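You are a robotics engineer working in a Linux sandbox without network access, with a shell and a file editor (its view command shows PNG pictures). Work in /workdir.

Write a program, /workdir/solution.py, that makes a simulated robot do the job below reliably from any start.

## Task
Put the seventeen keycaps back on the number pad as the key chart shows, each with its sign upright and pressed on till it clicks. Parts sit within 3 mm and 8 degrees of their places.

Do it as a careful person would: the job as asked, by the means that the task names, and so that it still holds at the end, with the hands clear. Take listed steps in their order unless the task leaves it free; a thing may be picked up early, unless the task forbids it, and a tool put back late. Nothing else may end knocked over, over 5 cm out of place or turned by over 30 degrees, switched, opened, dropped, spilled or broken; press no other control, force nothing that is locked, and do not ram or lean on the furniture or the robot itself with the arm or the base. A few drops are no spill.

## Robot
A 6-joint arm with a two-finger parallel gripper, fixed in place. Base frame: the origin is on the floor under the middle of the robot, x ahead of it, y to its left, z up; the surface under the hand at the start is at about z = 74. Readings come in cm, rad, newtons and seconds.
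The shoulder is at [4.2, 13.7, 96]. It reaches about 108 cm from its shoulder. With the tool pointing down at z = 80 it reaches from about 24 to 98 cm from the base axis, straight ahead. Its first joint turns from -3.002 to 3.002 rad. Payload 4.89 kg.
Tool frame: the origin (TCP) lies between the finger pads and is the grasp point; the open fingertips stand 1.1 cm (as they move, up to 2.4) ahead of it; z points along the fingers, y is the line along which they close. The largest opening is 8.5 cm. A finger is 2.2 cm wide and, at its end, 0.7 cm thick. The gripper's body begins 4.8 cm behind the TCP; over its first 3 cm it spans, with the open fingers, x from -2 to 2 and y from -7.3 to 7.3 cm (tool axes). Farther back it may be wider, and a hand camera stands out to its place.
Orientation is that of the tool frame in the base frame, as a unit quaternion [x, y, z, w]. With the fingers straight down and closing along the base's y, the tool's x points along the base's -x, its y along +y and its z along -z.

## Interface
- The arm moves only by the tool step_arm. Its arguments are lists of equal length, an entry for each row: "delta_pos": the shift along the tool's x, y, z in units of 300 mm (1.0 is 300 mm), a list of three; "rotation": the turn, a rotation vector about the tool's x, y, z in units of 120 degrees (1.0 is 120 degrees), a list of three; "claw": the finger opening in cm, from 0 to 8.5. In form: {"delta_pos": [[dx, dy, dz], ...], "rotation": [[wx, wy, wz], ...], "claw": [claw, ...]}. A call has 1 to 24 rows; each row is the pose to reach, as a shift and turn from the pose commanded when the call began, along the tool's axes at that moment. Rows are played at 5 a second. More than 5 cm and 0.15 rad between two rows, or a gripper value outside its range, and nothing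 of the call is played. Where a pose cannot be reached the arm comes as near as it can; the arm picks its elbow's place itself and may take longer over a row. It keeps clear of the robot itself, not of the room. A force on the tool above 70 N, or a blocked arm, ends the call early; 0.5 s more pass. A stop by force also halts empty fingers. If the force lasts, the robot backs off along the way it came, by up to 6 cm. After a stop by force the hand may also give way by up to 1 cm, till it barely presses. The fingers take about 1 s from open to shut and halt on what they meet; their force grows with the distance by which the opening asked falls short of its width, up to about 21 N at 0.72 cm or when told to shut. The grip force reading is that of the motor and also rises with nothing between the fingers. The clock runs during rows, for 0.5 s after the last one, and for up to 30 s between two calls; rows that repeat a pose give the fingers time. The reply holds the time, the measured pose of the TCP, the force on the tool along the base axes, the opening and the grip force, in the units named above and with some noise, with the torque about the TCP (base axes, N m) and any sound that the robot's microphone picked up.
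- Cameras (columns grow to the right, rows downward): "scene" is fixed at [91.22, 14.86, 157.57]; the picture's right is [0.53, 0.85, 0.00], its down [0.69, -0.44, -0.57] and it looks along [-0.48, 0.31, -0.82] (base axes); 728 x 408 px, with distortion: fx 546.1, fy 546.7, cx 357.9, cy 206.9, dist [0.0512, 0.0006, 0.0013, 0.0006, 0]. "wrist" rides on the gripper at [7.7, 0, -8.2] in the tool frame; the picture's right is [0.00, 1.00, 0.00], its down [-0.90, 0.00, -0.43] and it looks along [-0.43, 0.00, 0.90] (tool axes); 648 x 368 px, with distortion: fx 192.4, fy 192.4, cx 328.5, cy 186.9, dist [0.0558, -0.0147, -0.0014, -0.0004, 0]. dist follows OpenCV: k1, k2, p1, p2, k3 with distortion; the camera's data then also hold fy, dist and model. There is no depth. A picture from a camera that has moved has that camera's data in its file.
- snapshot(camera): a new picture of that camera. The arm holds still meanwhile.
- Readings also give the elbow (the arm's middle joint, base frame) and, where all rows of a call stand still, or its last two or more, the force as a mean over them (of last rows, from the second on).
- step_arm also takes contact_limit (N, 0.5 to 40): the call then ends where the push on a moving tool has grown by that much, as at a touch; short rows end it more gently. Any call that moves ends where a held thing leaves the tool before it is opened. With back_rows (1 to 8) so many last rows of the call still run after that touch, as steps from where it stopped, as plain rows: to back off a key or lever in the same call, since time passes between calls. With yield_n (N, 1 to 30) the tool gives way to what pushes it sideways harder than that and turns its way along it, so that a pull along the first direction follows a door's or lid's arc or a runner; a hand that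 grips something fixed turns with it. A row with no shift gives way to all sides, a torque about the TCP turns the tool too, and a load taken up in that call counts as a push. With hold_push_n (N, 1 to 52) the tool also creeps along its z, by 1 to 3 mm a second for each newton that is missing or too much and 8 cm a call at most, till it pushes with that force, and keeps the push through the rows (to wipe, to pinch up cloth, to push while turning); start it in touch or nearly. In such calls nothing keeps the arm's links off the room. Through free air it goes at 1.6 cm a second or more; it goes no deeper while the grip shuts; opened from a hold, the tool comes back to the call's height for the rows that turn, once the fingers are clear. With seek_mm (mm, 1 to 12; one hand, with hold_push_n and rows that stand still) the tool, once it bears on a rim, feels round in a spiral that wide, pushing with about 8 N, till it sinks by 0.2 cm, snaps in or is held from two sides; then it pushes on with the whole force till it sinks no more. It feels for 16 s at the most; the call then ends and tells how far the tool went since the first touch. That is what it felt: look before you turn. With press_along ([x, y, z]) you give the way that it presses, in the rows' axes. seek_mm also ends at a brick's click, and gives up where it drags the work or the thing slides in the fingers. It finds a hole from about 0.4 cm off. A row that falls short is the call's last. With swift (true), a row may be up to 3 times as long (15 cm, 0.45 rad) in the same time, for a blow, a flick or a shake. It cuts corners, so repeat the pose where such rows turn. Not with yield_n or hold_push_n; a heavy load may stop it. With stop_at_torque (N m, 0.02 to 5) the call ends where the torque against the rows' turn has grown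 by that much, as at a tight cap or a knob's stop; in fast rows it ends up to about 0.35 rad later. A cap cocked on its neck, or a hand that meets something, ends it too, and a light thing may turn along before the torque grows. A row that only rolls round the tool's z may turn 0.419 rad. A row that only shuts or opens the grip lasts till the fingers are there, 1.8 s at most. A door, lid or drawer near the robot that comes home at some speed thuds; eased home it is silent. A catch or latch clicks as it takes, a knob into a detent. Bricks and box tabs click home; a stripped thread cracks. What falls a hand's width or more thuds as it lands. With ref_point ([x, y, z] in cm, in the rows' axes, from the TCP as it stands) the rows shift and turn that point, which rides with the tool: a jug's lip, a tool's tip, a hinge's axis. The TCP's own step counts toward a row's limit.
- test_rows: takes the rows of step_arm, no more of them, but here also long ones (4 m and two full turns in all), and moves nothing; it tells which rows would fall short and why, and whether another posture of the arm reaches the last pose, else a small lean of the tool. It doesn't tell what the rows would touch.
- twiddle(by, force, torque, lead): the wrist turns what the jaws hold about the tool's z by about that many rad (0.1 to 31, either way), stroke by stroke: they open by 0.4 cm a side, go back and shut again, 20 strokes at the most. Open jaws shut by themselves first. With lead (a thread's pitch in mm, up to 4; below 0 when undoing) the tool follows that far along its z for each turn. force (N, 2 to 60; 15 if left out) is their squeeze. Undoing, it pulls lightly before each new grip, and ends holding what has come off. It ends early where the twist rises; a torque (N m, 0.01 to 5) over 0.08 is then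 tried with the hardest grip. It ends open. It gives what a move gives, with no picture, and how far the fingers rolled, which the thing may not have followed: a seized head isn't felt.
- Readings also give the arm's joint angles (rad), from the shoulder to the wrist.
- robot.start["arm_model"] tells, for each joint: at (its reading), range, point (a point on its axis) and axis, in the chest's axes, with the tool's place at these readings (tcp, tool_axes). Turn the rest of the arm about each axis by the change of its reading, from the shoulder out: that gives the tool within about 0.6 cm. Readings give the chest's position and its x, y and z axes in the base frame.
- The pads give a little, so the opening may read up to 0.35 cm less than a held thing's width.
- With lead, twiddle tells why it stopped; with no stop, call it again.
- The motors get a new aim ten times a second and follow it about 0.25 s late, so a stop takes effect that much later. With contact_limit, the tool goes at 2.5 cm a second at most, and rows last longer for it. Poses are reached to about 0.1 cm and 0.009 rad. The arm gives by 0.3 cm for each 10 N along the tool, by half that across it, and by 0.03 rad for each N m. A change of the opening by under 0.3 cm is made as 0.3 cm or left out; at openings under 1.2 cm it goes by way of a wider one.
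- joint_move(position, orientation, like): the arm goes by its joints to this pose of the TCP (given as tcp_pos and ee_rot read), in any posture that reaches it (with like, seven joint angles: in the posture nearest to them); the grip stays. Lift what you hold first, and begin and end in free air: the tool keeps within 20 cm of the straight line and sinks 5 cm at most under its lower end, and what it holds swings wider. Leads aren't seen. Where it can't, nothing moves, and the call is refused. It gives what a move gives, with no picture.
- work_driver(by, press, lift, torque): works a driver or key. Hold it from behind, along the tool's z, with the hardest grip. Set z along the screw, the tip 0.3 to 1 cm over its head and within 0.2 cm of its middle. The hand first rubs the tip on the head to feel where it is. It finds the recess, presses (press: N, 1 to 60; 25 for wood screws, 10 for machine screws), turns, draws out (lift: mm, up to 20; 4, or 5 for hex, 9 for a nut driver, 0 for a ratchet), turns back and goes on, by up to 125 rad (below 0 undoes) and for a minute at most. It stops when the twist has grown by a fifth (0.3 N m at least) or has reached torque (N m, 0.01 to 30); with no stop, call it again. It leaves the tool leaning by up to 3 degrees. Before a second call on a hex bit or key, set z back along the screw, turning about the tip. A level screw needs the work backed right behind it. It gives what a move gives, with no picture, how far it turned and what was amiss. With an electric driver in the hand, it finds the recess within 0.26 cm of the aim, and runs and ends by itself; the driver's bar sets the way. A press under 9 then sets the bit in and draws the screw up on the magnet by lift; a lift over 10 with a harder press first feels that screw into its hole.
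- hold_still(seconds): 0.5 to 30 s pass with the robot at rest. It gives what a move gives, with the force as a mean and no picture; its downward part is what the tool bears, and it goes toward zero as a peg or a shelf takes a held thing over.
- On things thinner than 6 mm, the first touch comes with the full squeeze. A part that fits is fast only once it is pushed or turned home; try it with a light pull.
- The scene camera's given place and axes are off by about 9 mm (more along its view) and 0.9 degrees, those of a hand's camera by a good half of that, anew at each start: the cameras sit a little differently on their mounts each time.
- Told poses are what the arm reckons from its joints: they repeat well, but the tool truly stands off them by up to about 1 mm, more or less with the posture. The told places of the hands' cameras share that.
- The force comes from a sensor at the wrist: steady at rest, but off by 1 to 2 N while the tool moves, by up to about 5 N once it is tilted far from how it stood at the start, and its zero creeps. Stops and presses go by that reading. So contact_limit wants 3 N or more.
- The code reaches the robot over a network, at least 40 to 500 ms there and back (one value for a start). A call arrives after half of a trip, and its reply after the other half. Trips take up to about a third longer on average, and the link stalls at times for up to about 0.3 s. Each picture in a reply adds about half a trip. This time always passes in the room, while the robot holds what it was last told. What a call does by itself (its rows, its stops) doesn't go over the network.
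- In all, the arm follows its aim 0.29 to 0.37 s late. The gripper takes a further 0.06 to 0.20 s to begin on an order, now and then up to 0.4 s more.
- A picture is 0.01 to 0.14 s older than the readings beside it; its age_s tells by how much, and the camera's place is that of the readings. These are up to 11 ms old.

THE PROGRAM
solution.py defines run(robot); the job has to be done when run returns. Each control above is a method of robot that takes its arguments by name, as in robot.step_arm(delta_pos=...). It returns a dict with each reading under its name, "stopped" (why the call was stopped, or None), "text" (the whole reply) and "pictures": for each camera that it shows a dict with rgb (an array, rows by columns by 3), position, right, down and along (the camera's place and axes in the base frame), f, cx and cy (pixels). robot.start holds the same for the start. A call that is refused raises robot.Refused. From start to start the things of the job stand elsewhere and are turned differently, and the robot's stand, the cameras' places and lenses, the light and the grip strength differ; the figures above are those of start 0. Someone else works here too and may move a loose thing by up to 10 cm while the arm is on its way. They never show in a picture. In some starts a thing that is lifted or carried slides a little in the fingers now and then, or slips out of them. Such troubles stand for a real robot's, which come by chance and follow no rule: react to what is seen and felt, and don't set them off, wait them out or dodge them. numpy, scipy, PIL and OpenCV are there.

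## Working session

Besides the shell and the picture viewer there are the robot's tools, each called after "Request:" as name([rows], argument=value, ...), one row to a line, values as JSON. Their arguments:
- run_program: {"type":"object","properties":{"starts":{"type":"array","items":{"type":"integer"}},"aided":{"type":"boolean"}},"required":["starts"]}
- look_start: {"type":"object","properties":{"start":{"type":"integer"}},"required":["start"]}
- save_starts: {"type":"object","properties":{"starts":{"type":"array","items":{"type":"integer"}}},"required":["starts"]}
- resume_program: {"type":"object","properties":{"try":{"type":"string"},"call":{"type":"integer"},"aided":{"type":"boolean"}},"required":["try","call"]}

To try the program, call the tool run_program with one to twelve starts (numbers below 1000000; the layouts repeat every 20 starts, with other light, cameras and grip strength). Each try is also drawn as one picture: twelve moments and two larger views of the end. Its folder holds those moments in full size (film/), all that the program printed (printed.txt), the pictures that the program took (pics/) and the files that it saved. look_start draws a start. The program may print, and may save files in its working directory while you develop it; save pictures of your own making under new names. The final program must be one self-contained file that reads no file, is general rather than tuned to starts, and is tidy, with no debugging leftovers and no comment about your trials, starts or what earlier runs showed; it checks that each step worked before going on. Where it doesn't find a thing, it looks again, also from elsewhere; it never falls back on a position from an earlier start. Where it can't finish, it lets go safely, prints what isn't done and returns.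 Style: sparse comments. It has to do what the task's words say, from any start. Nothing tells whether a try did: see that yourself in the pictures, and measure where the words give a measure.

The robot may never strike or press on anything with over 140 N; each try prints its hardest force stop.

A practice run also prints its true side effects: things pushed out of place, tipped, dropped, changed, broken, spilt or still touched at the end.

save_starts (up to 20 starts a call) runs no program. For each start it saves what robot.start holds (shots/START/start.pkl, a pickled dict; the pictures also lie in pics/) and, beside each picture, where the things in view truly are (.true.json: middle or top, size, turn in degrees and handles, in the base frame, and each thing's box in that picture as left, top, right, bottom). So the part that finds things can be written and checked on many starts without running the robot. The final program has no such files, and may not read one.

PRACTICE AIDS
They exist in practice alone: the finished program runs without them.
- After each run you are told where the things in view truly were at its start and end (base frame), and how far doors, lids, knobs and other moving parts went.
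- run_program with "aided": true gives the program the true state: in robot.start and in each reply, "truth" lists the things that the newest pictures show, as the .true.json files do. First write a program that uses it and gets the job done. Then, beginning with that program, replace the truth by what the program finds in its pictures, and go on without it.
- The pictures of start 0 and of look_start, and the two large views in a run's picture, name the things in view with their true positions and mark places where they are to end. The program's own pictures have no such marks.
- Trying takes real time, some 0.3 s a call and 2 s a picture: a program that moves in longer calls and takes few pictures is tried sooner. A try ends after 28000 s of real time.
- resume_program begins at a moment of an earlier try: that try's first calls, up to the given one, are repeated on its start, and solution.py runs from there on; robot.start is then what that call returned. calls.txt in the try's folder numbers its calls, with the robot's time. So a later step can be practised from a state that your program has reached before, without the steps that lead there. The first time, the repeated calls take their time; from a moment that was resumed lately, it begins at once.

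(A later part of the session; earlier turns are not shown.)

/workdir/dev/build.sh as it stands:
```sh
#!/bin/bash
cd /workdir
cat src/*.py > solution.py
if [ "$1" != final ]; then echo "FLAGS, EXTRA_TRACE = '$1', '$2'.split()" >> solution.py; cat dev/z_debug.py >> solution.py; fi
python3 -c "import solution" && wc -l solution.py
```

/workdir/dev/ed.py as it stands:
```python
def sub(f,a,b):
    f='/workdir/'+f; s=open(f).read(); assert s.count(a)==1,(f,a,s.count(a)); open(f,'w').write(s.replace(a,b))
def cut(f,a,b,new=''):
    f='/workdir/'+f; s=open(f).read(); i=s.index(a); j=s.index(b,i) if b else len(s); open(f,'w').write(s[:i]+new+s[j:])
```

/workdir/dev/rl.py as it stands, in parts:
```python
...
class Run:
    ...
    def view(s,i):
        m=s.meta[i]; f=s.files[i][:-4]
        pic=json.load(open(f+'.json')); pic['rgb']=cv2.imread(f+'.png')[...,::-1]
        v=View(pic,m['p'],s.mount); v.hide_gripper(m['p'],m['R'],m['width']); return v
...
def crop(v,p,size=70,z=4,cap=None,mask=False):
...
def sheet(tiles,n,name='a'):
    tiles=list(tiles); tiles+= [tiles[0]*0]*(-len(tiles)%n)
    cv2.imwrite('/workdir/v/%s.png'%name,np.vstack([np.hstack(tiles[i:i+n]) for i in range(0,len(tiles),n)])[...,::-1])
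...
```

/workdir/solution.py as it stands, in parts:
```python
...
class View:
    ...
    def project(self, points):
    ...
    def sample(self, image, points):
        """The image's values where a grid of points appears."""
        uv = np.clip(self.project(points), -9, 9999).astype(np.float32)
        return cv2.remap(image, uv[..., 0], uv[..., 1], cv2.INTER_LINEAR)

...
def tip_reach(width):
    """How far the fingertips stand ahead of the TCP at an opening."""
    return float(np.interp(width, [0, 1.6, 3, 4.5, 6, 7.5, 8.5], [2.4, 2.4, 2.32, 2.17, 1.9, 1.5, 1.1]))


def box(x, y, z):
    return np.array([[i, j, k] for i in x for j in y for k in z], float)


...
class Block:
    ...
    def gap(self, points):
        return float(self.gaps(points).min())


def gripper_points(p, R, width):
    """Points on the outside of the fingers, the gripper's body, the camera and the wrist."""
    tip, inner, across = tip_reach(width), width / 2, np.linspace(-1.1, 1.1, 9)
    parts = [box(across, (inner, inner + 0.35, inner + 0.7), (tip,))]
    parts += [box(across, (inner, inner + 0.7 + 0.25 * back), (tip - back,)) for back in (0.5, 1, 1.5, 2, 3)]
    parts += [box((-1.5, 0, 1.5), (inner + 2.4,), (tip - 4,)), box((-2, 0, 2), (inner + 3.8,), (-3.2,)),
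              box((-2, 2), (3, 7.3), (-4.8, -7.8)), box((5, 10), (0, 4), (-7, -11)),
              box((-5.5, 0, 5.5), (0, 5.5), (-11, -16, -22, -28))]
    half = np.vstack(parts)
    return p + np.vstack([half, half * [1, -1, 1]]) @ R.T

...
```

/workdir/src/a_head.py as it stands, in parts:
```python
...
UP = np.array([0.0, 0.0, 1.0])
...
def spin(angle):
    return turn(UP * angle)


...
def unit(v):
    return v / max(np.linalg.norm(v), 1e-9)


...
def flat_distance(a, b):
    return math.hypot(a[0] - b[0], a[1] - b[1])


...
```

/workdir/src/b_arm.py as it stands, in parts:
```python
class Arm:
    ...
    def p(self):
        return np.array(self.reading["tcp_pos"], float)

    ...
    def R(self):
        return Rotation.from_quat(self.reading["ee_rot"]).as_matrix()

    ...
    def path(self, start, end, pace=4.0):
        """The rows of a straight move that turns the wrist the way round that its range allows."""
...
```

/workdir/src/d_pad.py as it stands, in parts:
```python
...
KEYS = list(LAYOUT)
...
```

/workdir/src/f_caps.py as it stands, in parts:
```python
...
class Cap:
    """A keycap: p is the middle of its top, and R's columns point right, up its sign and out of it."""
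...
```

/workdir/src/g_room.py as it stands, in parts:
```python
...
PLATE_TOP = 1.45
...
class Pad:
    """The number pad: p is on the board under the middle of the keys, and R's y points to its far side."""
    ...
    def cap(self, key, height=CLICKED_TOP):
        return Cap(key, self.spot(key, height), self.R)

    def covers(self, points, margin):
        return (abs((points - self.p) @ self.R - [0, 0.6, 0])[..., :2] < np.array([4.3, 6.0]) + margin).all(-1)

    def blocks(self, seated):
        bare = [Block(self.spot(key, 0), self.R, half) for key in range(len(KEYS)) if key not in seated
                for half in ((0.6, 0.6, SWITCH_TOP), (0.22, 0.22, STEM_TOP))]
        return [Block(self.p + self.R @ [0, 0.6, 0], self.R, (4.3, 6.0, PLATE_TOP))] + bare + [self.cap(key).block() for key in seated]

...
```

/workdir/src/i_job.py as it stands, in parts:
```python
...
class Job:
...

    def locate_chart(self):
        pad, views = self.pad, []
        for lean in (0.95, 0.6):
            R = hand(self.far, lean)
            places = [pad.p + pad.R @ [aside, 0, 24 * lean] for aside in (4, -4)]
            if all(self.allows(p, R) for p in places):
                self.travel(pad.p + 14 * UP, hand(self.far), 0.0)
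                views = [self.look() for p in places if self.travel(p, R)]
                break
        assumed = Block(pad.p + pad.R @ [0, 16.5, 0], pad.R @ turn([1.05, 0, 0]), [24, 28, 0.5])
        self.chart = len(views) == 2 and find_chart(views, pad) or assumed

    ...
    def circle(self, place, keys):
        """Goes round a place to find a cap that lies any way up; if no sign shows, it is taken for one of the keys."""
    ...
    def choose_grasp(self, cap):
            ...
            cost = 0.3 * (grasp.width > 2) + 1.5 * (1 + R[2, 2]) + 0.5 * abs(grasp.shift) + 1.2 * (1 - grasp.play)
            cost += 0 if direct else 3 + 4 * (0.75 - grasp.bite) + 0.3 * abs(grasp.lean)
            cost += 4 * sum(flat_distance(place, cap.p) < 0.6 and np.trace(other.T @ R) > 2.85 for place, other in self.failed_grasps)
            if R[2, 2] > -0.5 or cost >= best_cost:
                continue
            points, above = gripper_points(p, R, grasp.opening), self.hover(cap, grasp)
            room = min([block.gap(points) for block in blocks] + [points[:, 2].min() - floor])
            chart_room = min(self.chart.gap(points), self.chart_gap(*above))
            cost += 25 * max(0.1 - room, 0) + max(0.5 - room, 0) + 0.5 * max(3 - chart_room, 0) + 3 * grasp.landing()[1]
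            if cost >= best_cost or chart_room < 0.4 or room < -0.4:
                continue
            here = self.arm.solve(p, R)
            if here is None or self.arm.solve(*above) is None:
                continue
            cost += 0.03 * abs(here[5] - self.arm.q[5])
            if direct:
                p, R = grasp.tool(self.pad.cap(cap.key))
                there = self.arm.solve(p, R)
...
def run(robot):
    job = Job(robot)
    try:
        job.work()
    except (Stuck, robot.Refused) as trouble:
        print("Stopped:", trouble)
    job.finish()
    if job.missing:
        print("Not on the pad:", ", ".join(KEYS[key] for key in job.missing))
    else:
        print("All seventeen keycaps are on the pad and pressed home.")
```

```bash
cd /workdir && sed -n 95,182p runs/015_start21/trace.txt | grep 'pick  \|stopped\|truth minus' | uniq -f1 | cut -c1-150; cat > dev/t27.py <<'E'
exec(open('/workdir/dev/rl.py').read())
T=[]
for n,i,P in (('015_start21',27,[45.6,47.8,75.5]),('015_start21',26,[45.6,47.8,75.5]),('015_start30',115,[47.8,59.3,75.5]),('015_start30',132,[78,60.7,75]),('015_start28',247,[38.2,55,75.5]),('014_start8',50,[52.2,62.7,75.5])):
    T.append(crop(Run(n).view(i),np.array(P),150,2))
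sheet(T,3)
E
python3 dev/t27.py
```

```text
    v25 truth minus keycap [45.6, 47.8, 75.1] -94.0 0 [74.5, 75.6]
  pick  <- [45.63 47.83 75.6 ] tilt 0 yaw -93.6 s 0.95/0> <G - w 2.80 lean 0.00 bite 0.40 shift 0.0 land [0.000 0.000]>
    c103 t236 [45.65 47.91 77.78] F [-0.6, 0.2, 1.2] w 2.81 stopped in row 8: the force on the tool changed by as much a
    v28 truth minus keycap [45.6, 47.8, 75.1] -94.0 0 [74.5, 75.6]
  pick  <- [45.6  47.77 75.64] tilt 0 yaw -94.0 s 0.95/0> <G - w 2.80 lean 0.00 bite 0.40 shift 0.0 land [0.000 0.000]>
    c111 t252 [45.61 47.74 77.77] F [-0.3, 0.1, 1.8] w 2.81 stopped in row 8: the force on the tool changed by as much a
    v30 truth minus keycap [45.6, 47.8, 75.1] -94.0 0 [74.5, 75.6]
  pick  <- [45.58 47.81 75.55] tilt 0 yaw -93.6 s 0.96/0> <G - w 2.80 lean 0.45 bite 0.75 shift 0.0 land [0.450 0.000]>
    c120 t271 [47.04 47.8  77.87] F [0.1, 0.3, 1.2] w 2.81 stopped in row 10: the force on the tool changed by as much 
    v33 truth minus keycap [45.6, 47.8, 75.1] -94.0 0 [74.5, 75.6]
  pick  <- [45.63 47.83 75.58] tilt 0 yaw -94.0 s 0.96/0> <G - w 2.80 lean -0.45 bite 0.75 shift 0.0 land [-0.450 0.000]>
    c130 t297 [47.04 47.75 77.87] F [0.5, 0.9, 1.1] w 2.81 stopped in row 10: the force on the tool changed by as much 
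  pick  <. [48.37 46.8  75.59] tilt 0 yaw 4.0 s 0.95/0> <G . w 2.80 lean 0.00 bite 0.40 shift 0.0 land [0.000 0.000]>
```

View /workdir/v/a.png

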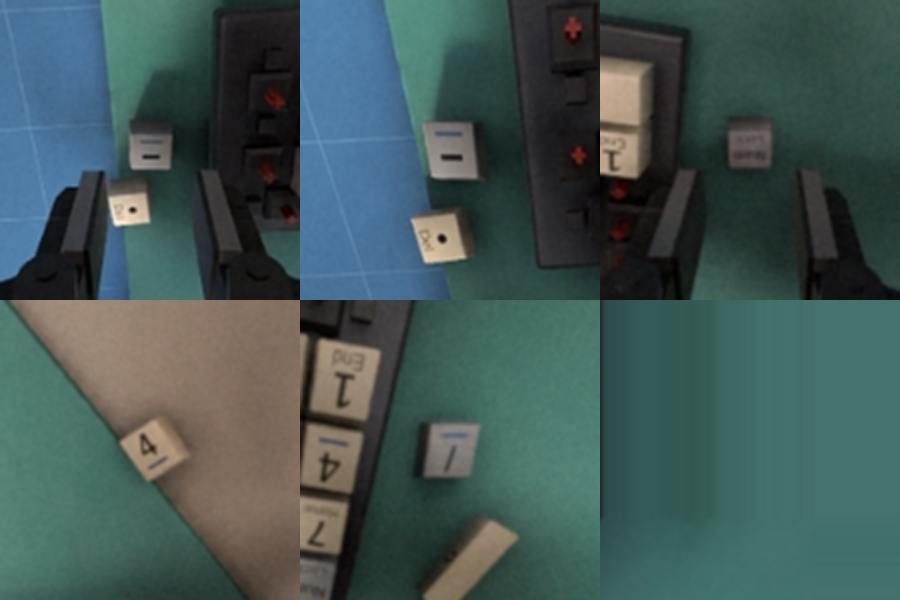

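```bash
cd /workdir && cat > dev/t27.py <<'E'
exec(open('/workdir/dev/rl.py').read())
r=Run('015_start21'); v=r.view(27); m=r.meta[27]; p,R,w=m['p'],m['R'],m['width']
# finger's front face (tool x=+1.1) rectified: columns y, rows z
y,z=np.meshgrid(np.arange(-4.5,4.5,0.015),np.arange(-2,3.4,0.015)[::-1])
A=np.uint8(np.clip(v.sample(v.rgb,p+np.dstack([0*y+1.1,y,z])@R.T)*1.8,0,255)).copy()
def px(yy,zz): return (int((yy+4.5)/0.015),int((3.4-zz)/0.015))
tip=tip_reach(w)
for b in (0,0.5,1,1.5,2,3):
    for s in (1,-1):
        cv2.circle(A,px(s*(w/2+0.7+0.25*b),tip-b),2,(255,0,0),-1); cv2.circle(A,px(s*w/2,tip-b),2,(255,255,0),-1)
i=[i for i,m in enumerate(r.meta) if m['tag'][-1:]==['calibrate_camera']][2]
pad=Pad(*r.meta[30]['pad']); v=r.view([i for i,m in enumerate(r.meta) if m['tag'][-1:]==['follow_pad']][1])
x,y=np.meshgrid(np.arange(-6,6,0.04),np.arange(-7,7.4,0.04)[::-1])
B=np.uint8(np.clip(v.sample(v.rgb,pad.p+np.dstack([x,y,0*x+PLATE_TOP])@pad.R.T)*1.5,0,255)).copy()
cv2.rectangle(B,(int((6-4.3)/.04),int((7.4-6.6)/.04)),(int((6+4.3)/.04),int((7.4+5.4)/.04)),(255,0,0),1)
cv2.imwrite('/workdir/v/a.png',np.hstack([A[:360],B[:360]])[...,::-1]); print(v.p-pad.p)
E
python3 dev/t27.py
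```

```text
[ 0.084 -2.264 15.571]
```

View /workdir/v/a.png

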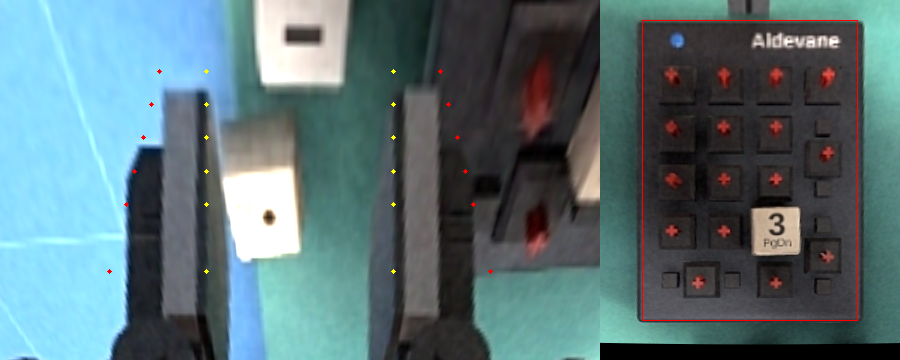

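```bash
cd /workdir && cat > /tmp/e.py <<'E'
exec(open('/workdir/dev/ed.py').read())
G='src/g_room.py'; J='src/i_job.py'; C='src/c_view.py'
sub(C,"""    parts += [box(across, (inner, inner + 0.7 + 0.25 * back), (tip - back,)) for back in (0.5, 1, 1.5, 2, 3)]
""","""    parts += [box(across, (inner, inner + 1.0 + 0.17 * back), (tip - back,)) for back in (0.45, 0.8, 1.2, 1.6, 2.2, 3)]
""")
sub(G,"self.R, (4.3, 6.0, PLATE_TOP))]","self.R, (4.45, 6.1, PLATE_TOP + 0.05))]")
sub(J,"""            if cost >= best_cost or chart_room < 0.4""","""            cost += 6 * max(self.pad.p[2] + 0.1 - points[:, 2].min(), 0)
            if cost >= best_cost or chart_room < 0.4""")
E
python3 /tmp/e.py; cat > dev/t35.py <<'E'
# room of every logged pick under the present model, against whether it was stopped
exec(open('/workdir/dev/rl.py').read())
import re
out=[]
for d in sorted(glob.glob('/workdir/runs/01[45]_start*')):
    if not os.path.isdir(d): continue
    r=Run(os.path.basename(d)); L=open(d+'/trace.txt').read().split('\n'); vi=0
    for i,l in enumerate(L):
        if m:=re.match(r'\s*v(\d+) ',l): vi=int(m[1])
        if m:=re.match(r'  pick  <(.*?) \[(.*?)\] tilt 0 yaw (\S+) .* w (\S+) lean 0.00 bite 0.40',l):
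            key=KEYS.index(m[1]); cap=Cap(key,np.array(m[2].split(),float),spin(math.radians(float(m[3]))))
            M=r.meta[vi]; pad=Pad(*M['pad'])
            if not pad.covers(cap.p,4) or M['tag'][-1]!='examine' or flat_distance(M['p'],cap.p)>0.5: continue
            R=M['R']; p=cap.p+(tip_reach(1.6)-0.4)*UP
            room=min(b.gap(gripper_points(p,R,float(m[4]))) for b in pad.blocks(M['seated']))
            j=next(j for j in range(i,i+20) if 'pick->' in L[j])
            out.append((round(room,2),'X' if any('stopped' in x for x in L[i:j]) else ''))
print(' '.join('%.2f%s'%o for o in sorted(out)[:50]))
E
python3 dev/t35.py
```

```text
-0.07 -0.06X 0.00X 0.01X 0.03X 0.04 0.06X 0.07 0.08 0.12X 0.13 0.14 0.15X 0.21 0.23 0.37 0.43 0.44 0.49 0.50 0.53 0.61 0.62 0.69 0.70 0.71 0.74 0.76 0.79 0.79 0.79 0.80 0.80 0.81 0.82 0.82 0.84 0.85 0.85 0.86 0.89 0.89 0.90 0.91 0.91 0.92 0.95 0.96 0.97 0.98
```

```bash
cd /workdir && cat > /tmp/e.py <<'E'
exec(open('/workdir/dev/ed.py').read())
J='src/i_job.py'
sub(J,"25 * max(0.1 - room, 0)","18 * max(0.22 - room, 0)")
sub(J,"room < -0.4:","room < -0.55:")
E
python3 /tmp/e.py; cat > dev/t36.py <<'E'
exec(open('/workdir/dev/rl.py').read())
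import re
T={}
for d in sorted(glob.glob('/workdir/runs/01[2345]_start*')):
    s=int(d.split('start')[1]); r=Run(os.path.basename(d))
    if s in T: continue
    I=[i for i,m in enumerate(r.meta) if m['tag'][-1:]==['locate_chart']]
    l=[l for l in open(d+'/trace.txt') if 'find_chart->' in l]
    if not I or 'Block' not in l[0]: print('none',d); continue
    nums=[np.array(x.split(),float) for x in re.findall(r'\[([-\d. e]+)\]',l[0])[:2]]
    n=unit(nums[1]); x=unit(np.cross(UP,n)); y=np.cross(n,x); c=nums[0]+4*n
    u,v=np.meshgrid(np.arange(-22,22,0.2),np.arange(-13,13,0.2)[::-1]); V=r.view(I[0])
    im=V.sample(V.rgb,c+u[...,None]*x+v[...,None]*y); im=np.uint8(np.clip(im*220/np.percentile(im,85),0,255)).copy()
    cv2.putText(im,str(s),(2,14),0,0.5,(255,0,0)); T[s]=im
print(sorted(T)); sheet([T[s] for s in sorted(T)],6)
E
python3 dev/t36.py
```

```text
[0, 1, 2, 3, 4, 5, 6, 7, 8, 9, 10, 11, 12, 13, 14, 15, 16, 17, 18, 19, 21, 23, 26, 27, 28, 30, 35, 37, 39]
```

View /workdir/v/a.png

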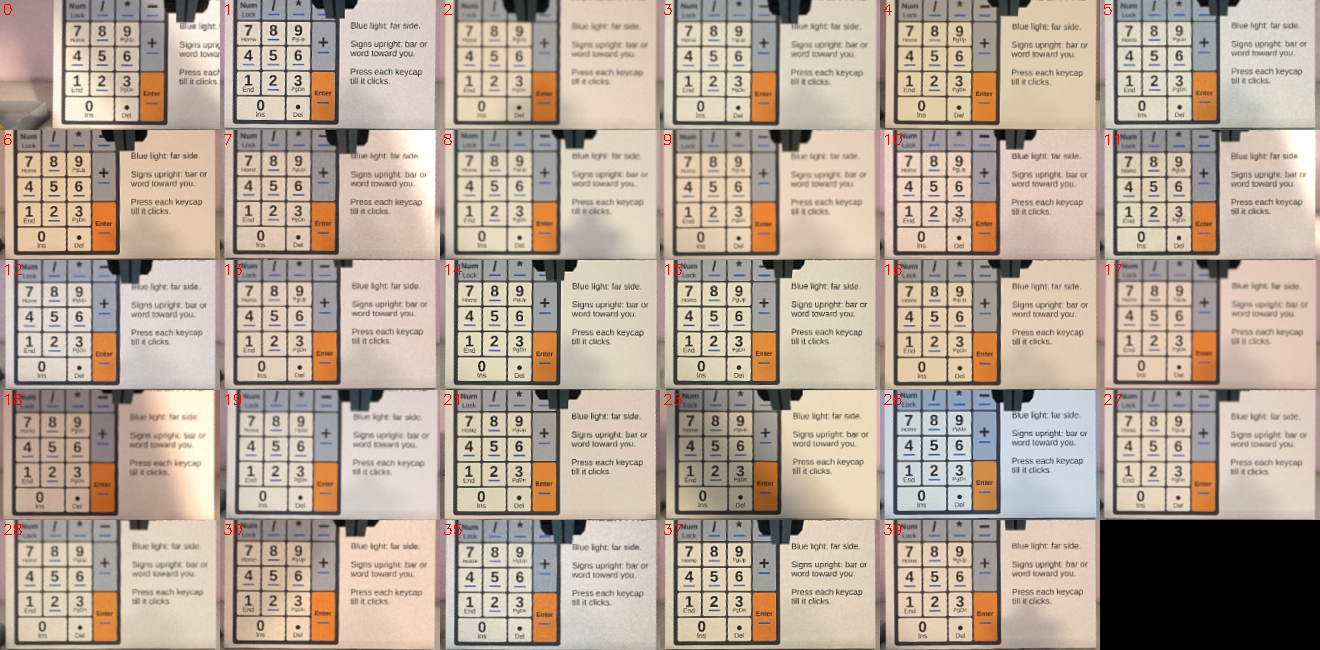

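```bash
cd /workdir && cat > /tmp/e.py <<'E'
exec(open('/workdir/dev/ed.py').read())
sub('src/i_job.py',"except (Stuck, robot.Refused) as trouble:","except (Stuck, robot.Refused, np.linalg.LinAlgError, cv2.error) as trouble:")
E
python3 /tmp/e.py; dev/build.sh dev
```

```text
1669 solution.py
```

Request:
run_program(starts=[102,104,106,109,111,112,114,117,118,119])

```text
start 102: the program ran to its end; ended at 1137 s after 570 calls; force stops 0; side effects: none; picture: runs/018_start102/film.png
truly, at the start (base frame, cm): lock keycap middle [49.7, 41.6, 75.1], turned 95.0 degrees; slash keycap middle [24.7, 40.3, 74.6], turned -23.0 degrees; star keycap middle [72.8, 53.8, 74.9], turned -112.0 degrees; minus keycap middle [55.6, 40.1, 74.8], turned -70.0 degrees; seven keycap middle [19.0, 45.5, 74.6], turned 11.0 degrees; eight keycap middle [29.1, 54.7, 75.1], turned -131.0 degrees; nine keycap middle [37.7, 53.4, 75.1], turned -84.0 degrees; four keycap middle [77.0, 49.9, 74.6], turned 76.0 degrees; five keycap middle [58.2, 44.5, 75.1], turned -132.0 degrees; six keycap middle [65.3, 40.7, 74.9], turned -162.0 degrees; one keycap middle [73.4, 63.8, 74.6], turned -68.0 degrees; two keycap middle [40.8, 50.0, 75.1], turned 2.0 degrees; three keycap middle [45.7, 40.6, 74.9], turned 94.0 degrees; plus keycap middle [59.6, 64.1, 75.1], turned -175.0 degrees; enter keycap middle [63.8, 63.0, 75.1], turned -91.0 degrees; zero keycap middle [29.6, 62.2, 75.1], turned -157.0 degrees
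truly, at the end (base frame, cm): lock keycap middle [47.2, 54.6, 77.2], turned 0.0 degrees; slash keycap middle [49.1, 54.6, 77.2], turned -1.0 degrees; star keycap middle [51.0, 54.6, 77.2], turned -1.0 degrees; minus keycap middle [52.9, 54.6, 77.2], turned 0.0 degrees; seven keycap middle [47.2, 52.7, 77.2], turned 0.0 degrees; eight keycap middle [49.1, 52.7, 77.2], turned 0.0 degrees; nine keycap middle [51.0, 52.7, 77.2], turned 0.0 degrees; four keycap middle [47.2, 50.8, 77.2], turned -1.0 degrees; five keycap middle [49.1, 50.8, 77.2], turned 1.0 degrees; six keycap middle [51.0, 50.8, 77.2], turned -2.0 degrees; one keycap middle [47.2, 48.9, 77.2], turned -1.0 degrees; two keycap middle [49.1, 48.9, 77.2], turned 1.0 degrees; three keycap middle [51.0, 48.9, 77.2], turned -1.0 degrees; plus keycap middle [52.9, 51.7, 77.2], turned 3.0 degrees; enter keycap middle [52.9, 47.9, 77.2], turned 0.0 degrees; zero keycap middle [48.1, 47.0, 77.2], turned 0.0 degrees
All seventeen keycaps are on the pad and pressed home.
dev: t 1137 real 1352 calls 570 pics 107 {'put_on': 24, 'pick': 22, 'set_down': 5, 'search_near': 0, 'circle': 0, 'follow_pad': 0, 'survey': 1} drops 0 slips 0

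start 104: the program ran to its end; ended at 1181 s after 503 calls; force stops 0; side effects: none; picture: runs/018_start104/film.png
truly, at the start (base frame, cm): lock keycap middle [23.0, 54.0, 75.1], turned -21.0 degrees; slash keycap middle [12.5, 49.2, 74.6], turned 60.0 degrees; star keycap middle [61.7, 54.7, 75.1], turned -94.0 degrees; minus keycap middle [49.2, 55.0, 75.1], turned -6.0 degrees; seven keycap middle [11.3, 54.3, 74.6], turned -111.0 degrees; eight keycap middle [31.6, 55.9, 75.1], turned 2.0 degrees; nine keycap middle [52.8, 68.9, 75.1], turned 20.0 degrees; four keycap middle [66.7, 42.8, 74.6], turned -6.0 degrees; five keycap middle [31.2, 50.4, 75.1], turned 71.0 degrees; six keycap middle [54.6, 47.8, 75.1], turned 8.0 degrees; one keycap middle [56.8, 54.7, 75.1], turned -166.0 degrees; two keycap middle [37.1, 46.4, 75.1], turned 131.0 degrees; three keycap middle [31.1, 44.9, 74.6], turned -146.0 degrees; plus keycap middle [22.0, 59.6, 75.1], turned 147.0 degrees; enter keycap middle [59.1, 67.9, 75.1], turned 99.0 degrees; zero keycap middle [42.7, 69.3, 75.1], turned -49.0 degrees
truly, at the end (base frame, cm): lock keycap middle [37.2, 59.6, 77.2], turned 0.0 degrees; slash keycap middle [39.1, 59.6, 77.2], turned -1.0 degrees; star keycap middle [41.0, 59.6, 77.2], turned 3.0 degrees; minus keycap middle [42.9, 59.6, 77.2], turned 0.0 degrees; seven keycap middle [37.2, 57.7, 77.2], turned 0.0 degrees; eight keycap middle [39.1, 57.7, 77.2], turned 0.0 degrees; nine keycap middle [41.0, 57.7, 77.2], turned 0.0 degrees; four keycap middle [37.2, 55.8, 77.2], turned -1.0 degrees; five keycap middle [39.1, 55.8, 77.2], turned 1.0 degrees; six keycap middle [41.0, 55.8, 77.2], turned 0.0 degrees; one keycap middle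 [37.2, 53.9, 77.2], turned -1.0 degrees; two keycap middle [39.1, 53.9, 77.2], turned 0.0 degrees; three keycap middle [41.0, 53.9, 77.2], turned 0.0 degrees; plus keycap middle [42.9, 56.8, 77.2], turned 0.0 degrees; enter keycap middle [42.9, 52.9, 77.2], turned 0.0 degrees; zero keycap middle [38.1, 52.0, 77.2], turned 0.0 degrees
All seventeen keycaps are on the pad and pressed home.
dev: t 1181 real 1377 calls 503 pics 97 {'put_on': 18, 'pick': 18, 'set_down': 0, 'search_near': 1, 'circle': 3, 'follow_pad': 0, 'survey': 1} drops 0 slips 1

start 106: the program ran to its end; ended at 1196 s after 584 calls; force stops 0; side effects: none; picture: runs/018_start106/film.png
truly, at the start (base frame, cm): lock keycap middle [62.4, -56.7, 75.1], turned -131.0 degrees; slash keycap middle [64.6, -46.4, 74.6], turned -85.0 degrees; star keycap middle [21.1, -51.9, 74.6], turned -148.0 degrees; minus keycap middle [28.2, -54.8, 74.6], turned 161.0 degrees; seven keycap middle [68.2, -50.4, 74.6], turned -4.0 degrees; eight keycap middle [63.8, -66.2, 75.1], turned -42.0 degrees; nine keycap middle [23.4, -74.2, 75.1], turned 147.0 degrees; four keycap middle [24.9, -61.3, 75.1], turned 84.0 degrees; five keycap middle [58.1, -61.3, 75.1], turned -76.0 degrees; six keycap middle [42.4, -57.6, 75.1], turned -149.0 degrees; one keycap middle [37.3, -62.1, 75.1], turned -93.0 degrees; two keycap middle [46.7, -56.9, 75.1], turned 154.0 degrees; three keycap middle [52.8, -57.0, 75.1], turned -143.0 degrees; plus keycap middle [58.3, -79.5, 75.1], turned -52.0 degrees; enter keycap middle [37.1, -75.9, 75.1], turned 85.0 degrees; zero keycap middle [33.7, -71.2, 75.1], turned -98.0 degrees
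truly, at the end (base frame, cm): lock keycap middle [47.9, -69.6, 77.2], turned 179.0 degrees; slash keycap middle [46.0, -69.6, 77.2], turned 180.0 degrees; star keycap middle [44.1, -69.6, 77.2], turned -180.0 degrees; minus keycap middle [42.1, -69.6, 77.2], turned -179.0 degrees; seven keycap middle [47.9, -67.7, 77.2], turned 180.0 degrees; eight keycap middle [46.0, -67.7, 77.2], turned 179.0 degrees; nine keycap middle [44.1, -67.7, 77.2], turned 180.0 degrees; four keycap middle [47.9, -65.8, 77.2], turned -180.0 degrees; five keycap middle [46.0, -65.8, 77.2], turned -180.0 degrees; six keycap middle [44.1, -65.8, 77.2], turned 180.0 degrees; one keycap middle [47.9, -63.9, 77.2], turned -179.0 degrees; two keycap middle [46.0, -63.9, 77.2], turned 180.0 degrees; three keycap middle [44.1, -63.9, 77.2], turned 180.0 degrees; plus keycap middle [42.1, -66.8, 77.2], turned 180.0 degrees; enter keycap middle [42.1, -63.0, 77.2], turned -180.0 degrees; zero keycap middle [46.9, -62.0, 77.2], turned 180.0 degrees
All seventeen keycaps are on the pad and pressed home.
dev: t 1196 real 1433 calls 584 pics 112 {'put_on': 23, 'pick': 21, 'set_down': 1, 'search_near': 3, 'circle': 1, 'follow_pad': 1, 'survey': 1} drops 0 slips 3

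start 109: the program ran to its end; ended at 1591 s after 696 calls; force stops 1, the hardest at 70 N; side effects: none; picture: runs/018_start109/film.png
truly, at the start (base frame, cm): lock keycap middle [5.1, 59.9, 74.6], turned -97.0 degrees; slash keycap middle [-3.2, 60.2, 74.6], turned -28.0 degrees; star keycap middle [48.7, 67.1, 74.6], turned -86.0 degrees; minus keycap middle [27.5, 63.7, 75.1], turned -89.0 degrees; seven keycap middle [-8.4, 70.6, 74.6], turned 103.0 degrees; eight keycap middle [14.0, 81.7, 75.1], turned -75.0 degrees; nine keycap middle [3.5, 76.2, 75.1], turned 67.0 degrees; four keycap middle [48.3, 71.8, 74.6], turned 76.0 degrees; five keycap middle [5.8, 64.8, 75.1], turned -2.0 degrees; six keycap middle [35.2, 59.9, 74.6], turned 79.0 degrees; one keycap middle [10.6, 66.0, 75.1], turned 56.0 degrees; two keycap middle [19.0, 60.9, 75.0], turned -67.0 degrees; three keycap middle [10.8, 61.4, 75.1], turned -132.0 degrees; plus keycap middle [29.6, 85.6, 75.0], turned 69.0 degrees; enter keycap middle [41.7, 82.9, 75.1], turned 71.0 degrees; zero keycap middle [23.8, 82.3, 75.1], turned 134.0 degrees
truly, at the end (base frame, cm): lock keycap middle [17.2, 74.6, 77.2], turned 0.0 degrees; slash keycap middle [19.1, 74.6, 77.2], turned 0.0 degrees; star keycap middle [21.0, 74.6, 77.2], turned 0.0 degrees; minus keycap middle [22.9, 74.6, 77.2], turned 0.0 degrees; seven keycap middle [17.2, 72.7, 77.2], turned 0.0 degrees; eight keycap middle [19.1, 72.7, 77.2], turned 0.0 degrees; nine keycap middle [21.0, 72.7, 77.2], turned 0.0 degrees; four keycap middle [17.2, 70.8, 77.2], turned 0.0 degrees; five keycap middle [19.1, 70.8, 77.2], turned 0.0 degrees; six keycap middle [21.0, 70.8, 77.2], turned 0.0 degrees; one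 keycap middle [17.2, 68.9, 77.2], turned 2.0 degrees; two keycap middle [19.1, 68.9, 77.2], turned -1.0 degrees; three keycap middle [21.0, 68.9, 77.2], turned 0.0 degrees; plus keycap middle [22.9, 71.8, 77.2], turned 0.0 degrees; enter keycap middle [22.9, 68.0, 77.2], turned -1.0 degrees; zero keycap middle [18.1, 67.0, 77.2], turned 0.0 degrees
All seventeen keycaps are on the pad and pressed home.
dev: t 1591 real 1742 calls 696 pics 142 {'put_on': 30, 'pick': 26, 'set_down': 6, 'search_near': 3, 'circle': 5, 'follow_pad': 2, 'survey': 1} drops 0 slips 2

start 111: the program ran to its end; ended at 1172 s after 564 calls; force stops 0; side effects: none; picture: runs/018_start111/film.png
truly, at the start (base frame, cm): lock keycap middle [48.6, -55.8, 75.0], turned 40.0 degrees; slash keycap middle [59.2, -53.2, 74.6], turned -88.0 degrees; star keycap middle [9.5, -68.8, 74.6], turned -103.0 degrees; minus keycap middle [25.8, -65.0, 75.1], turned 174.0 degrees; seven keycap middle [59.1, -45.9, 74.6], turned 151.0 degrees; eight keycap middle [15.4, -77.6, 75.1], turned -54.0 degrees; nine keycap middle [45.3, -76.5, 75.1], turned -139.0 degrees; four keycap middle [7.3, -54.1, 74.6], turned -19.0 degrees; five keycap middle [36.3, -57.9, 75.1], turned 10.0 degrees; six keycap middle [27.9, -57.2, 75.1], turned -89.0 degrees; one keycap middle [27.0, -61.0, 75.1], turned -114.0 degrees; two keycap middle [19.1, -55.4, 74.9], turned 128.0 degrees; three keycap middle [47.8, -60.2, 75.1], turned -11.0 degrees; plus keycap middle [48.8, -66.4, 75.1], turned -171.0 degrees; enter keycap middle [25.3, -70.1, 75.1], turned 145.0 degrees; zero keycap middle [51.4, -74.2, 75.1], turned 96.0 degrees
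truly, at the end (base frame, cm): lock keycap middle [37.8, -69.7, 77.2], turned -179.0 degrees; slash keycap middle [35.9, -69.7, 77.2], turned 180.0 degrees; star keycap middle [34.0, -69.7, 77.2], turned -180.0 degrees; minus keycap middle [32.1, -69.7, 77.2], turned 179.0 degrees; seven keycap middle [37.8, -67.8, 77.2], turned 180.0 degrees; eight keycap middle [35.9, -67.8, 77.2], turned 180.0 degrees; nine keycap middle [34.0, -67.8, 77.2], turned -180.0 degrees; four keycap middle [37.8, -65.9, 77.2], turned -176.0 degrees; five keycap middle [35.9, -65.9, 77.2], turned 180.0 degrees; six keycap middle [34.0, -65.9, 77.2], turned -180.0 degrees; one keycap middle [37.8, -64.0, 77.2], turned 179.0 degrees; two keycap middle [35.9, -64.0, 77.2], turned 180.0 degrees; three keycap middle [34.0, -64.0, 77.2], turned 180.0 degrees; plus keycap middle [32.1, -66.8, 77.2], turned 179.0 degrees; enter keycap middle [32.1, -63.0, 77.2], turned -179.0 degrees; zero keycap middle [36.9, -62.1, 77.2], turned 180.0 degrees
All seventeen keycaps are on the pad and pressed home.
dev: t 1172 real 1368 calls 564 pics 105 {'put_on': 22, 'pick': 20, 'set_down': 2, 'search_near': 0, 'circle': 0, 'follow_pad': 2, 'survey': 1} drops 0 slips 0

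start 112: the program ran to its end; ended at 1420 s after 662 calls; force stops 0; side effects: none; picture: runs/018_start112/film.png
truly, at the start (base frame, cm): lock keycap middle [2.9, 65.8, 74.9], turned -101.0 degrees; slash keycap middle [-8.4, 68.7, 74.6], turned 118.0 degrees; star keycap middle [45.1, 71.6, 74.6], turned 26.0 degrees; minus keycap middle [32.4, 75.2, 75.1], turned 104.0 degrees; seven keycap middle [-6.7, 58.4, 74.6], turned 113.0 degrees; eight keycap middle [-5.6, 82.0, 75.1], turned 147.0 degrees; nine keycap middle [19.1, 85.9, 75.1], turned -39.0 degrees; four keycap middle [42.3, 75.8, 74.6], turned -160.0 degrees; five keycap middle [23.4, 71.0, 75.1], turned -78.0 degrees; six keycap middle [37.9, 81.4, 74.8], turned -174.0 degrees; one keycap middle [18.7, 65.1, 74.8], turned 34.0 degrees; two keycap middle [2.7, 75.1, 75.1], turned -116.0 degrees; three keycap middle [27.7, 73.1, 75.1], turned -92.0 degrees; plus keycap middle [-2.5, 89.4, 75.1], turned 81.0 degrees; enter keycap middle [29.8, 88.9, 75.1], turned -148.0 degrees; zero keycap middle [4.3, 85.8, 75.1], turned -136.0 degrees
truly, at the end (base frame, cm): lock keycap middle [12.2, 79.6, 77.2], turned -1.0 degrees; slash keycap middle [14.1, 79.6, 77.2], turned -1.0 degrees; star keycap middle [16.0, 79.6, 77.2], turned 0.0 degrees; minus keycap middle [17.9, 79.6, 77.2], turned 0.0 degrees; seven keycap middle [12.2, 77.7, 77.2], turned 0.0 degrees; eight keycap middle [14.1, 77.7, 77.2], turned 0.0 degrees; nine keycap middle [16.0, 77.7, 77.2], turned 0.0 degrees; four keycap middle [12.2, 75.8, 77.2], turned 1.0 degrees; five keycap middle [14.1, 75.8, 77.2], turned 1.0 degrees; six keycap middle [16.0, 75.8, 77.2], turned -1.0 degrees; one keycap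 middle [12.2, 73.9, 77.2], turned 0.0 degrees; two keycap middle [14.1, 73.9, 77.2], turned 0.0 degrees; three keycap middle [16.0, 73.9, 77.2], turned -2.0 degrees; plus keycap middle [17.9, 76.8, 77.2], turned -1.0 degrees; enter keycap middle [17.9, 73.0, 77.2], turned -1.0 degrees; zero keycap middle [13.1, 72.0, 77.2], turned 0.0 degrees
All seventeen keycaps are on the pad and pressed home.
dev: t 1420 real 1508 calls 662 pics 121 {'put_on': 27, 'pick': 26, 'set_down': 5, 'search_near': 4, 'circle': 1, 'follow_pad': 1, 'survey': 1} drops 0 slips 4

start 114: the program ran to its end; ended at 1186 s after 538 calls; force stops 0; side effects: none; picture: runs/018_start114/film.png
truly, at the start (base frame, cm): lock keycap middle [22.2, 40.1, 74.8], turned 147.0 degrees; slash keycap middle [12.9, 45.5, 74.6], turned 134.0 degrees; star keycap middle [65.3, 35.5, 74.6], turned -28.0 degrees; minus keycap middle [62.8, 60.2, 74.9], turned -22.0 degrees; seven keycap middle [9.5, 37.0, 74.6], turned 57.0 degrees; eight keycap middle [53.2, 62.1, 75.1], turned -114.0 degrees; nine keycap middle [47.1, 54.0, 75.1], turned 15.0 degrees; four keycap middle [60.4, 51.5, 75.1], turned 89.0 degrees; five keycap middle [34.2, 42.1, 75.1], turned 83.0 degrees; six keycap middle [54.2, 44.8, 75.1], turned -6.0 degrees; one keycap middle [47.7, 48.9, 75.1], turned 25.0 degrees; two keycap middle [29.9, 47.5, 75.1], turned -52.0 degrees; three keycap middle [39.2, 41.4, 75.1], turned 95.0 degrees; plus keycap middle [20.6, 61.1, 75.1], turned -112.0 degrees; enter keycap middle [29.6, 63.5, 75.1], turned 137.0 degrees; zero keycap middle [21.2, 52.1, 75.1], turned 137.0 degrees
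truly, at the end (base frame, cm): lock keycap middle [37.2, 54.6, 77.2], turned 0.0 degrees; slash keycap middle [39.1, 54.6, 77.2], turned 1.0 degrees; star keycap middle [41.0, 54.6, 77.2], turned 0.0 degrees; minus keycap middle [42.9, 54.6, 77.2], turned 0.0 degrees; seven keycap middle [37.2, 52.7, 77.2], turned 0.0 degrees; eight keycap middle [39.1, 52.7, 77.2], turned 0.0 degrees; nine keycap middle [41.0, 52.7, 77.2], turned -1.0 degrees; four keycap middle [37.2, 50.8, 77.2], turned 1.0 degrees; five keycap middle [39.1, 50.8, 77.2], turned 0.0 degrees; six keycap middle [41.0, 50.8, 77.2], turned -1.0 degrees; one keycap middle [37.2, 48.9, 77.2], turned 0.0 degrees; two keycap middle [39.1, 48.9, 77.2], turned 0.0 degrees; three keycap middle [41.0, 48.9, 77.2], turned 1.0 degrees; plus keycap middle [42.9, 51.7, 77.2], turned 0.0 degrees; enter keycap middle [42.9, 47.9, 77.2], turned -1.0 degrees; zero keycap middle [38.1, 47.0, 77.2], turned 0.0 degrees
All seventeen keycaps are on the pad and pressed home.
dev: t 1186 real 1342 calls 538 pics 100 {'put_on': 21, 'pick': 21, 'set_down': 4, 'search_near': 0, 'circle': 0, 'follow_pad': 0, 'survey': 1} drops 0 slips 0

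start 117: the program ran to its end; ended at 1861 s after 820 calls; force stops 0; side effects: none; picture: runs/018_start117/film.png
truly, at the start (base frame, cm): lock keycap middle [42.2, 45.9, 75.0], turned 29.0 degrees; slash keycap middle [35.2, 36.8, 74.6], turned 62.0 degrees; star keycap middle [75.0, 52.4, 75.1], turned 176.0 degrees; minus keycap middle [68.2, 48.2, 75.1], turned -134.0 degrees; seven keycap middle [25.7, 46.0, 74.6], turned 164.0 degrees; eight keycap middle [68.8, 70.6, 74.9], turned 0.0 degrees; nine keycap middle [75.7, 70.7, 75.0], turned -125.0 degrees; four keycap middle [80.9, 52.3, 74.6], turned 94.0 degrees; five keycap middle [47.5, 53.8, 75.1], turned -83.0 degrees; six keycap middle [56.6, 46.4, 75.1], turned 33.0 degrees; one keycap middle [63.1, 45.0, 74.6], turned 158.0 degrees; two keycap middle [49.3, 45.0, 74.6], turned -42.0 degrees; three keycap middle [40.3, 55.2, 75.1], turned -111.0 degrees; plus keycap middle [70.7, 58.1, 75.1], turned 91.0 degrees; enter keycap middle [69.9, 65.9, 75.1], turned -75.0 degrees; zero keycap middle [52.1, 65.8, 75.1], turned -84.0 degrees
truly, at the end (base frame, cm): lock keycap middle [52.2, 59.6, 77.2], turned -1.0 degrees; slash keycap middle [54.1, 59.6, 77.2], turned 1.0 degrees; star keycap middle [56.0, 59.6, 77.2], turned 0.0 degrees; minus keycap middle [57.9, 59.6, 77.2], turned 0.0 degrees; seven keycap middle [52.2, 57.7, 77.2], turned 0.0 degrees; eight keycap middle [54.1, 57.7, 77.2], turned 0.0 degrees; nine keycap middle [56.0, 57.7, 77.2], turned 0.0 degrees; four keycap middle [52.2, 55.8, 77.2], turned 0.0 degrees; five keycap middle [54.1, 55.8, 77.2], turned 2.0 degrees; six keycap middle [56.0, 55.8, 77.2], turned 0.0 degrees; one keycap middle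 [52.2, 53.9, 77.2], turned -1.0 degrees; two keycap middle [54.1, 53.9, 77.2], turned 0.0 degrees; three keycap middle [56.0, 53.9, 77.2], turned 0.0 degrees; plus keycap middle [57.9, 56.8, 77.2], turned 0.0 degrees; enter keycap middle [57.9, 52.9, 77.2], turned 3.0 degrees; zero keycap middle [53.1, 52.0, 77.2], turned -1.0 degrees
All seventeen keycaps are on the pad and pressed home.
dev: t 1861 real 2118 calls 820 pics 180 {'put_on': 34, 'pick': 32, 'set_down': 9, 'search_near': 5, 'circle': 11, 'follow_pad': 2, 'survey': 1} drops 0 slips 5

start 118: the program ran to its end; ended at 1409 s after 619 calls; force stops 0; side effects: none; picture: runs/018_start118/film.png
truly, at the start (base frame, cm): lock keycap middle [31.7, 56.6, 74.6], turned -71.0 degrees; slash keycap middle [26.4, 46.5, 74.6], turned -23.0 degrees; star keycap middle [82.6, 47.9, 74.6], turned 44.0 degrees; minus keycap middle [42.0, 48.4, 75.1], turned -119.0 degrees; seven keycap middle [32.6, 38.4, 74.6], turned 120.0 degrees; eight keycap middle [37.6, 59.1, 75.1], turned 18.0 degrees; nine keycap middle [35.8, 67.2, 75.1], turned -148.0 degrees; four keycap middle [73.7, 58.1, 75.1], turned -179.0 degrees; five keycap middle [56.3, 46.6, 75.1], turned 117.0 degrees; six keycap middle [66.6, 45.9, 75.0], turned -177.0 degrees; one keycap middle [69.8, 50.5, 75.1], turned 23.0 degrees; two keycap middle [51.5, 46.7, 75.1], turned 166.0 degrees; three keycap middle [46.7, 46.9, 75.1], turned -29.0 degrees; plus keycap middle [48.8, 66.7, 75.1], turned 85.0 degrees; enter keycap middle [63.5, 63.8, 75.1], turned 148.0 degrees; zero keycap middle [42.8, 68.7, 75.1], turned 17.0 degrees
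truly, at the end (base frame, cm): lock keycap middle [52.2, 59.6, 77.2], turned 0.0 degrees; slash keycap middle [54.1, 59.6, 77.2], turned 0.0 degrees; star keycap middle [56.0, 59.6, 77.2], turned 1.0 degrees; minus keycap middle [57.9, 59.6, 77.2], turned 1.0 degrees; seven keycap middle [52.2, 57.7, 77.2], turned 1.0 degrees; eight keycap middle [54.1, 57.7, 77.2], turned 0.0 degrees; nine keycap middle [56.0, 57.7, 77.2], turned -1.0 degrees; four keycap middle [52.2, 55.8, 77.2], turned 0.0 degrees; five keycap middle [54.1, 55.8, 77.2], turned 1.0 degrees; six keycap middle [56.0, 55.8, 77.2], turned 0.0 degrees; one keycap middle [52.2, 53.9, 77.2], turned -4.0 degrees; two keycap middle [54.1, 53.9, 77.2], turned 0.0 degrees; three keycap middle [56.0, 53.9, 77.2], turned 0.0 degrees; plus keycap middle [57.9, 56.8, 77.2], turned 0.0 degrees; enter keycap middle [57.9, 53.0, 77.2], turned 0.0 degrees; zero keycap middle [53.1, 52.0, 77.2], turned 0.0 degrees
All seventeen keycaps are on the pad and pressed home.
dev: t 1409 real 1547 calls 619 pics 113 {'put_on': 22, 'pick': 22, 'set_down': 3, 'search_near': 1, 'circle': 3, 'follow_pad': 0, 'survey': 1} drops 0 slips 1

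start 119: the program ran to its end; ended at 1222 s after 559 calls; force stops 0; side effects: none; picture: runs/018_start119/film.png
truly, at the start (base frame, cm): lock keycap middle [37.5, 40.4, 74.8], turned 170.0 degrees; slash keycap middle [24.4, 37.2, 74.6], turned -13.0 degrees; star keycap middle [66.6, 40.8, 74.9], turned -146.0 degrees; minus keycap middle [31.0, 48.2, 75.1], turned -161.0 degrees; seven keycap middle [17.5, 38.5, 74.6], turned 87.0 degrees; eight keycap middle [56.5, 63.5, 75.1], turned -39.0 degrees; nine keycap middle [25.6, 53.1, 75.1], turned 100.0 degrees; four keycap middle [73.1, 53.5, 74.6], turned -102.0 degrees; five keycap middle [46.2, 40.2, 74.6], turned 2.0 degrees; six keycap middle [35.8, 48.3, 75.1], turned 160.0 degrees; one keycap middle [54.2, 44.8, 75.1], turned 2.0 degrees; two keycap middle [27.4, 43.8, 75.1], turned 168.0 degrees; three keycap middle [52.5, 39.8, 74.6], turned -81.0 degrees; plus keycap middle [36.0, 61.3, 75.1], turned 36.0 degrees; enter keycap middle [57.6, 57.2, 75.1], turned -42.0 degrees; zero keycap middle [61.4, 63.1, 75.1], turned -35.0 degrees
truly, at the end (base frame, cm): lock keycap middle [42.2, 54.6, 77.2], turned 0.0 degrees; slash keycap middle [44.1, 54.6, 77.2], turned 0.0 degrees; star keycap middle [46.0, 54.6, 77.2], turned 1.0 degrees; minus keycap middle [47.9, 54.6, 77.2], turned -1.0 degrees; seven keycap middle [42.2, 52.7, 77.2], turned -1.0 degrees; eight keycap middle [44.1, 52.7, 77.2], turned 0.0 degrees; nine keycap middle [46.0, 52.7, 77.2], turned 1.0 degrees; four keycap middle [42.2, 50.8, 77.2], turned 0.0 degrees; five keycap middle [44.1, 50.8, 77.2], turned 2.0 degrees; six keycap middle [46.0, 50.8, 77.2], turned -1.0 degrees; one keycap middle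 [42.2, 48.9, 77.2], turned 0.0 degrees; two keycap middle [44.1, 48.9, 77.2], turned -1.0 degrees; three keycap middle [46.0, 48.9, 77.2], turned 0.0 degrees; plus keycap middle [47.9, 51.7, 77.2], turned 0.0 degrees; enter keycap middle [47.9, 47.9, 77.2], turned 1.0 degrees; zero keycap middle [43.1, 47.0, 77.2], turned 0.0 degrees
All seventeen keycaps are on the pad and pressed home.
dev: t 1222 real 1326 calls 559 pics 101 {'put_on': 22, 'pick': 20, 'set_down': 3, 'search_near': 0, 'circle': 0, 'follow_pad': 0, 'survey': 1} drops 0 slips 0
```

```bash
cd /workdir && n=$(grep -n 'stopped' runs/018_start109/trace.txt | grep -v 'changed by as\|left the tool' | head -1 | cut -d: -f1); echo $n; sed -n "$((n-14)),$((n+8))p" runs/018_start109/trace.txt | grep -v read_cap | cut -c1-210; grep find_chart runs/018_start109/trace.txt | cut -c1-150; python3 dev/brief.py 018/109 | cut -c1-150;  python3 dev/brief.py 018/111 | cut -c1-150
```

```text
688
    v116 call 543
  examine-> </ [-3.31 60.17 75.17] tilt 24 yaw -28.8 s 0.94/2>
  choose_grasp-> <G / w 2.80 lean 0.45 bite 0.75 shift 0.0 land [0.450 0.000]> <-  </ [-3.31 60.17 75.17] tilt 24 yaw -28.8 s 0.94/2>
  v117 call 545
  pick  </ [-3.31 60.17 75.17] tilt 24 yaw -28.8 s 0.94/2> <G / w 2.80 lean 0.45 bite 0.75 shift 0.0 land [0.450 0.000]>
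    c546 t1280 [-2.76 60.37 80.79] F [0.6, -0.3, 0.4] w 2.82 
    c547 t1283 [-2.9  60.1  77.13] F [0.4, -0.3, 1.0] w 2.82 
    c548 t1284 [-2.9  60.1  77.14] F [0.6, -0.1, 0.9] w 2.82 
    c549 t1286 [-2.98 60.16 77.25] F [0.8, 0.0, 1.0] w 2.82 
    c550 t1287 [-3.01 60.16 77.14] F [0.6, -0.5, 0.6] w 2.82 
    c551 t1289 [-3.   60.16 77.15] F [0.7, -0.5, 0.7] w 1.63 
  pick-> True
  set_down  [[28.74 67.81 74.44] [11.24 73.06 74.44] [ 6.24 65.31 74.44]]
      c553 t1296 [ 3.49 63.13 78.11] F [1.6, 0.3, 0.6] w 0.0 stopped in row 11: the force on the tool passed its limit at
    carry-> False <-  [ 7.2  64.77 77.3 ]
  search_near  [ 2.75 63.49 76.25] 1
    v118 call 556
put_on  1
  examine  </ [ 2.02 64.13 75.48] tilt 27 yaw -45.0 s 0.95/1>
    choose_grasp-> <G / w 2.80 lean 0.00 bite 0.40 shift 0.0 land [0.000 0.000]> <-  </ [ 2.02 64.13 75.48] tilt 0 yaw -45.0 s 0.00/0>
    v119 call 558
    v120 call 560
  find_chart-> <Block [18.91 98.17 83.77] [ 0.01 -0.87  0.49] [25. 15.  4.]> <- [v8 v9] <Pad [20.   70.77 74.44] -0.17>
38 2 e:2@19,61 t25 G(-0.45,0.75,0.0) set_do
96 - e:-@27,64 t0 G
121 - e:-@23,75 t4 DONE
244 8 e:8@14,82 t0 G SLIP !carry !place search o c:8@16,79 t179
275 8 o c:8@16,79 t179 G(-2.60,0.50,1.1) !pick
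290 8 follow o c:8@16,79 t179 G(3.14,0.75,2.0) set_do
315 8 follow o c:8@11,68 t179 G(-2.35,0.75,1.0) set_do
339 8 o c:8@11,73 t95 G(-0.85,0.75,0.1) set_do
466 + e:+@30,86 t20 G(0.45,0.75,0.0) set_do
486 + e:+@11,73 t0 G
514 + e:+@23,72 t2 DONE
602 En e:Enter@42,83 t0 G SLIP !carry !place search
622 En e:Enter@31,75 t0 G
652 En e:Enter@23,68 t5 DONE
669 / e:/@-3,60 t24 G(0.45,0.75,0.0) set_do !carry search
764 7 e:7@-8,70 t0 G
794 7 e:7@17,73 t2 DONE
77 - follow e:-@26,-65 t0 G DONE
367 NL e:Num Lock@49,-56 t20 G(-0.25,0.75,0.0) set_do
423 0 e:0@51,-74 t0 G
451 0 e:0@37,-62 t2 DONE
468 2 e:2@19,-55 t17 G(-0.25,0.75,0.0) set_do
621 4 e:4@7,-54 t0 G
648 4 e:4@38,-66 t25 G(-0.85,0.20,0.0) !pick
668 4 follow e:4@38,-66 t2 DONE
```

```bash
cd /workdir && cat > dev/t27.py <<'E'
exec(open('/workdir/dev/rl.py').read())
r=Run('018_start109'); T=[]
for i in (115,117,118,119):
    v=r.view(i); im=np.uint8(v.rgb).copy()
    for q,c in (([-3.31,60.17,75.17],(255,0,0)),([3.49,63.13,75.5],(0,0,255)),([7.2,64.77,75.5],(255,255,0))):
        u=v.project(q); cv2.circle(im,(int(u[0]),int(u[1])),12,c,1)
    T.append(im); print(r.meta[i]['p'],r.meta[i]['R'][:,2],r.meta[i]['R'][:,0])
sheet(T,2)
E
python3 dev/t27.py; sed -n 686,688p runs/018_start109/trace.txt | cut -c1-300
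```

```text
[-2.9  68.88 82.13] [-0.001 -0.003 -1.   ] [-0.501 -0.865  0.003]
[20.12 75.44 87.22] [-0.003  0.    -1.   ] [-0.003 -1.     0.   ]
[-3.92 67.26 85.27] [ 0.001  0.004 -1.   ] [ 0.869 -0.495 -0.001]
[ 4.63 72.46 82.03] [-0.003 -0.003 -1.   ] [-0.708 -0.706  0.004]
  pick-> True
  set_down  [[28.74 67.81 74.44] [11.24 73.06 74.44] [ 6.24 65.31 74.44]]
      c553 t1296 [ 3.49 63.13 78.11] F [1.6, 0.3, 0.6] w 0.0 stopped in row 11: the force on the tool passed its limit at
```

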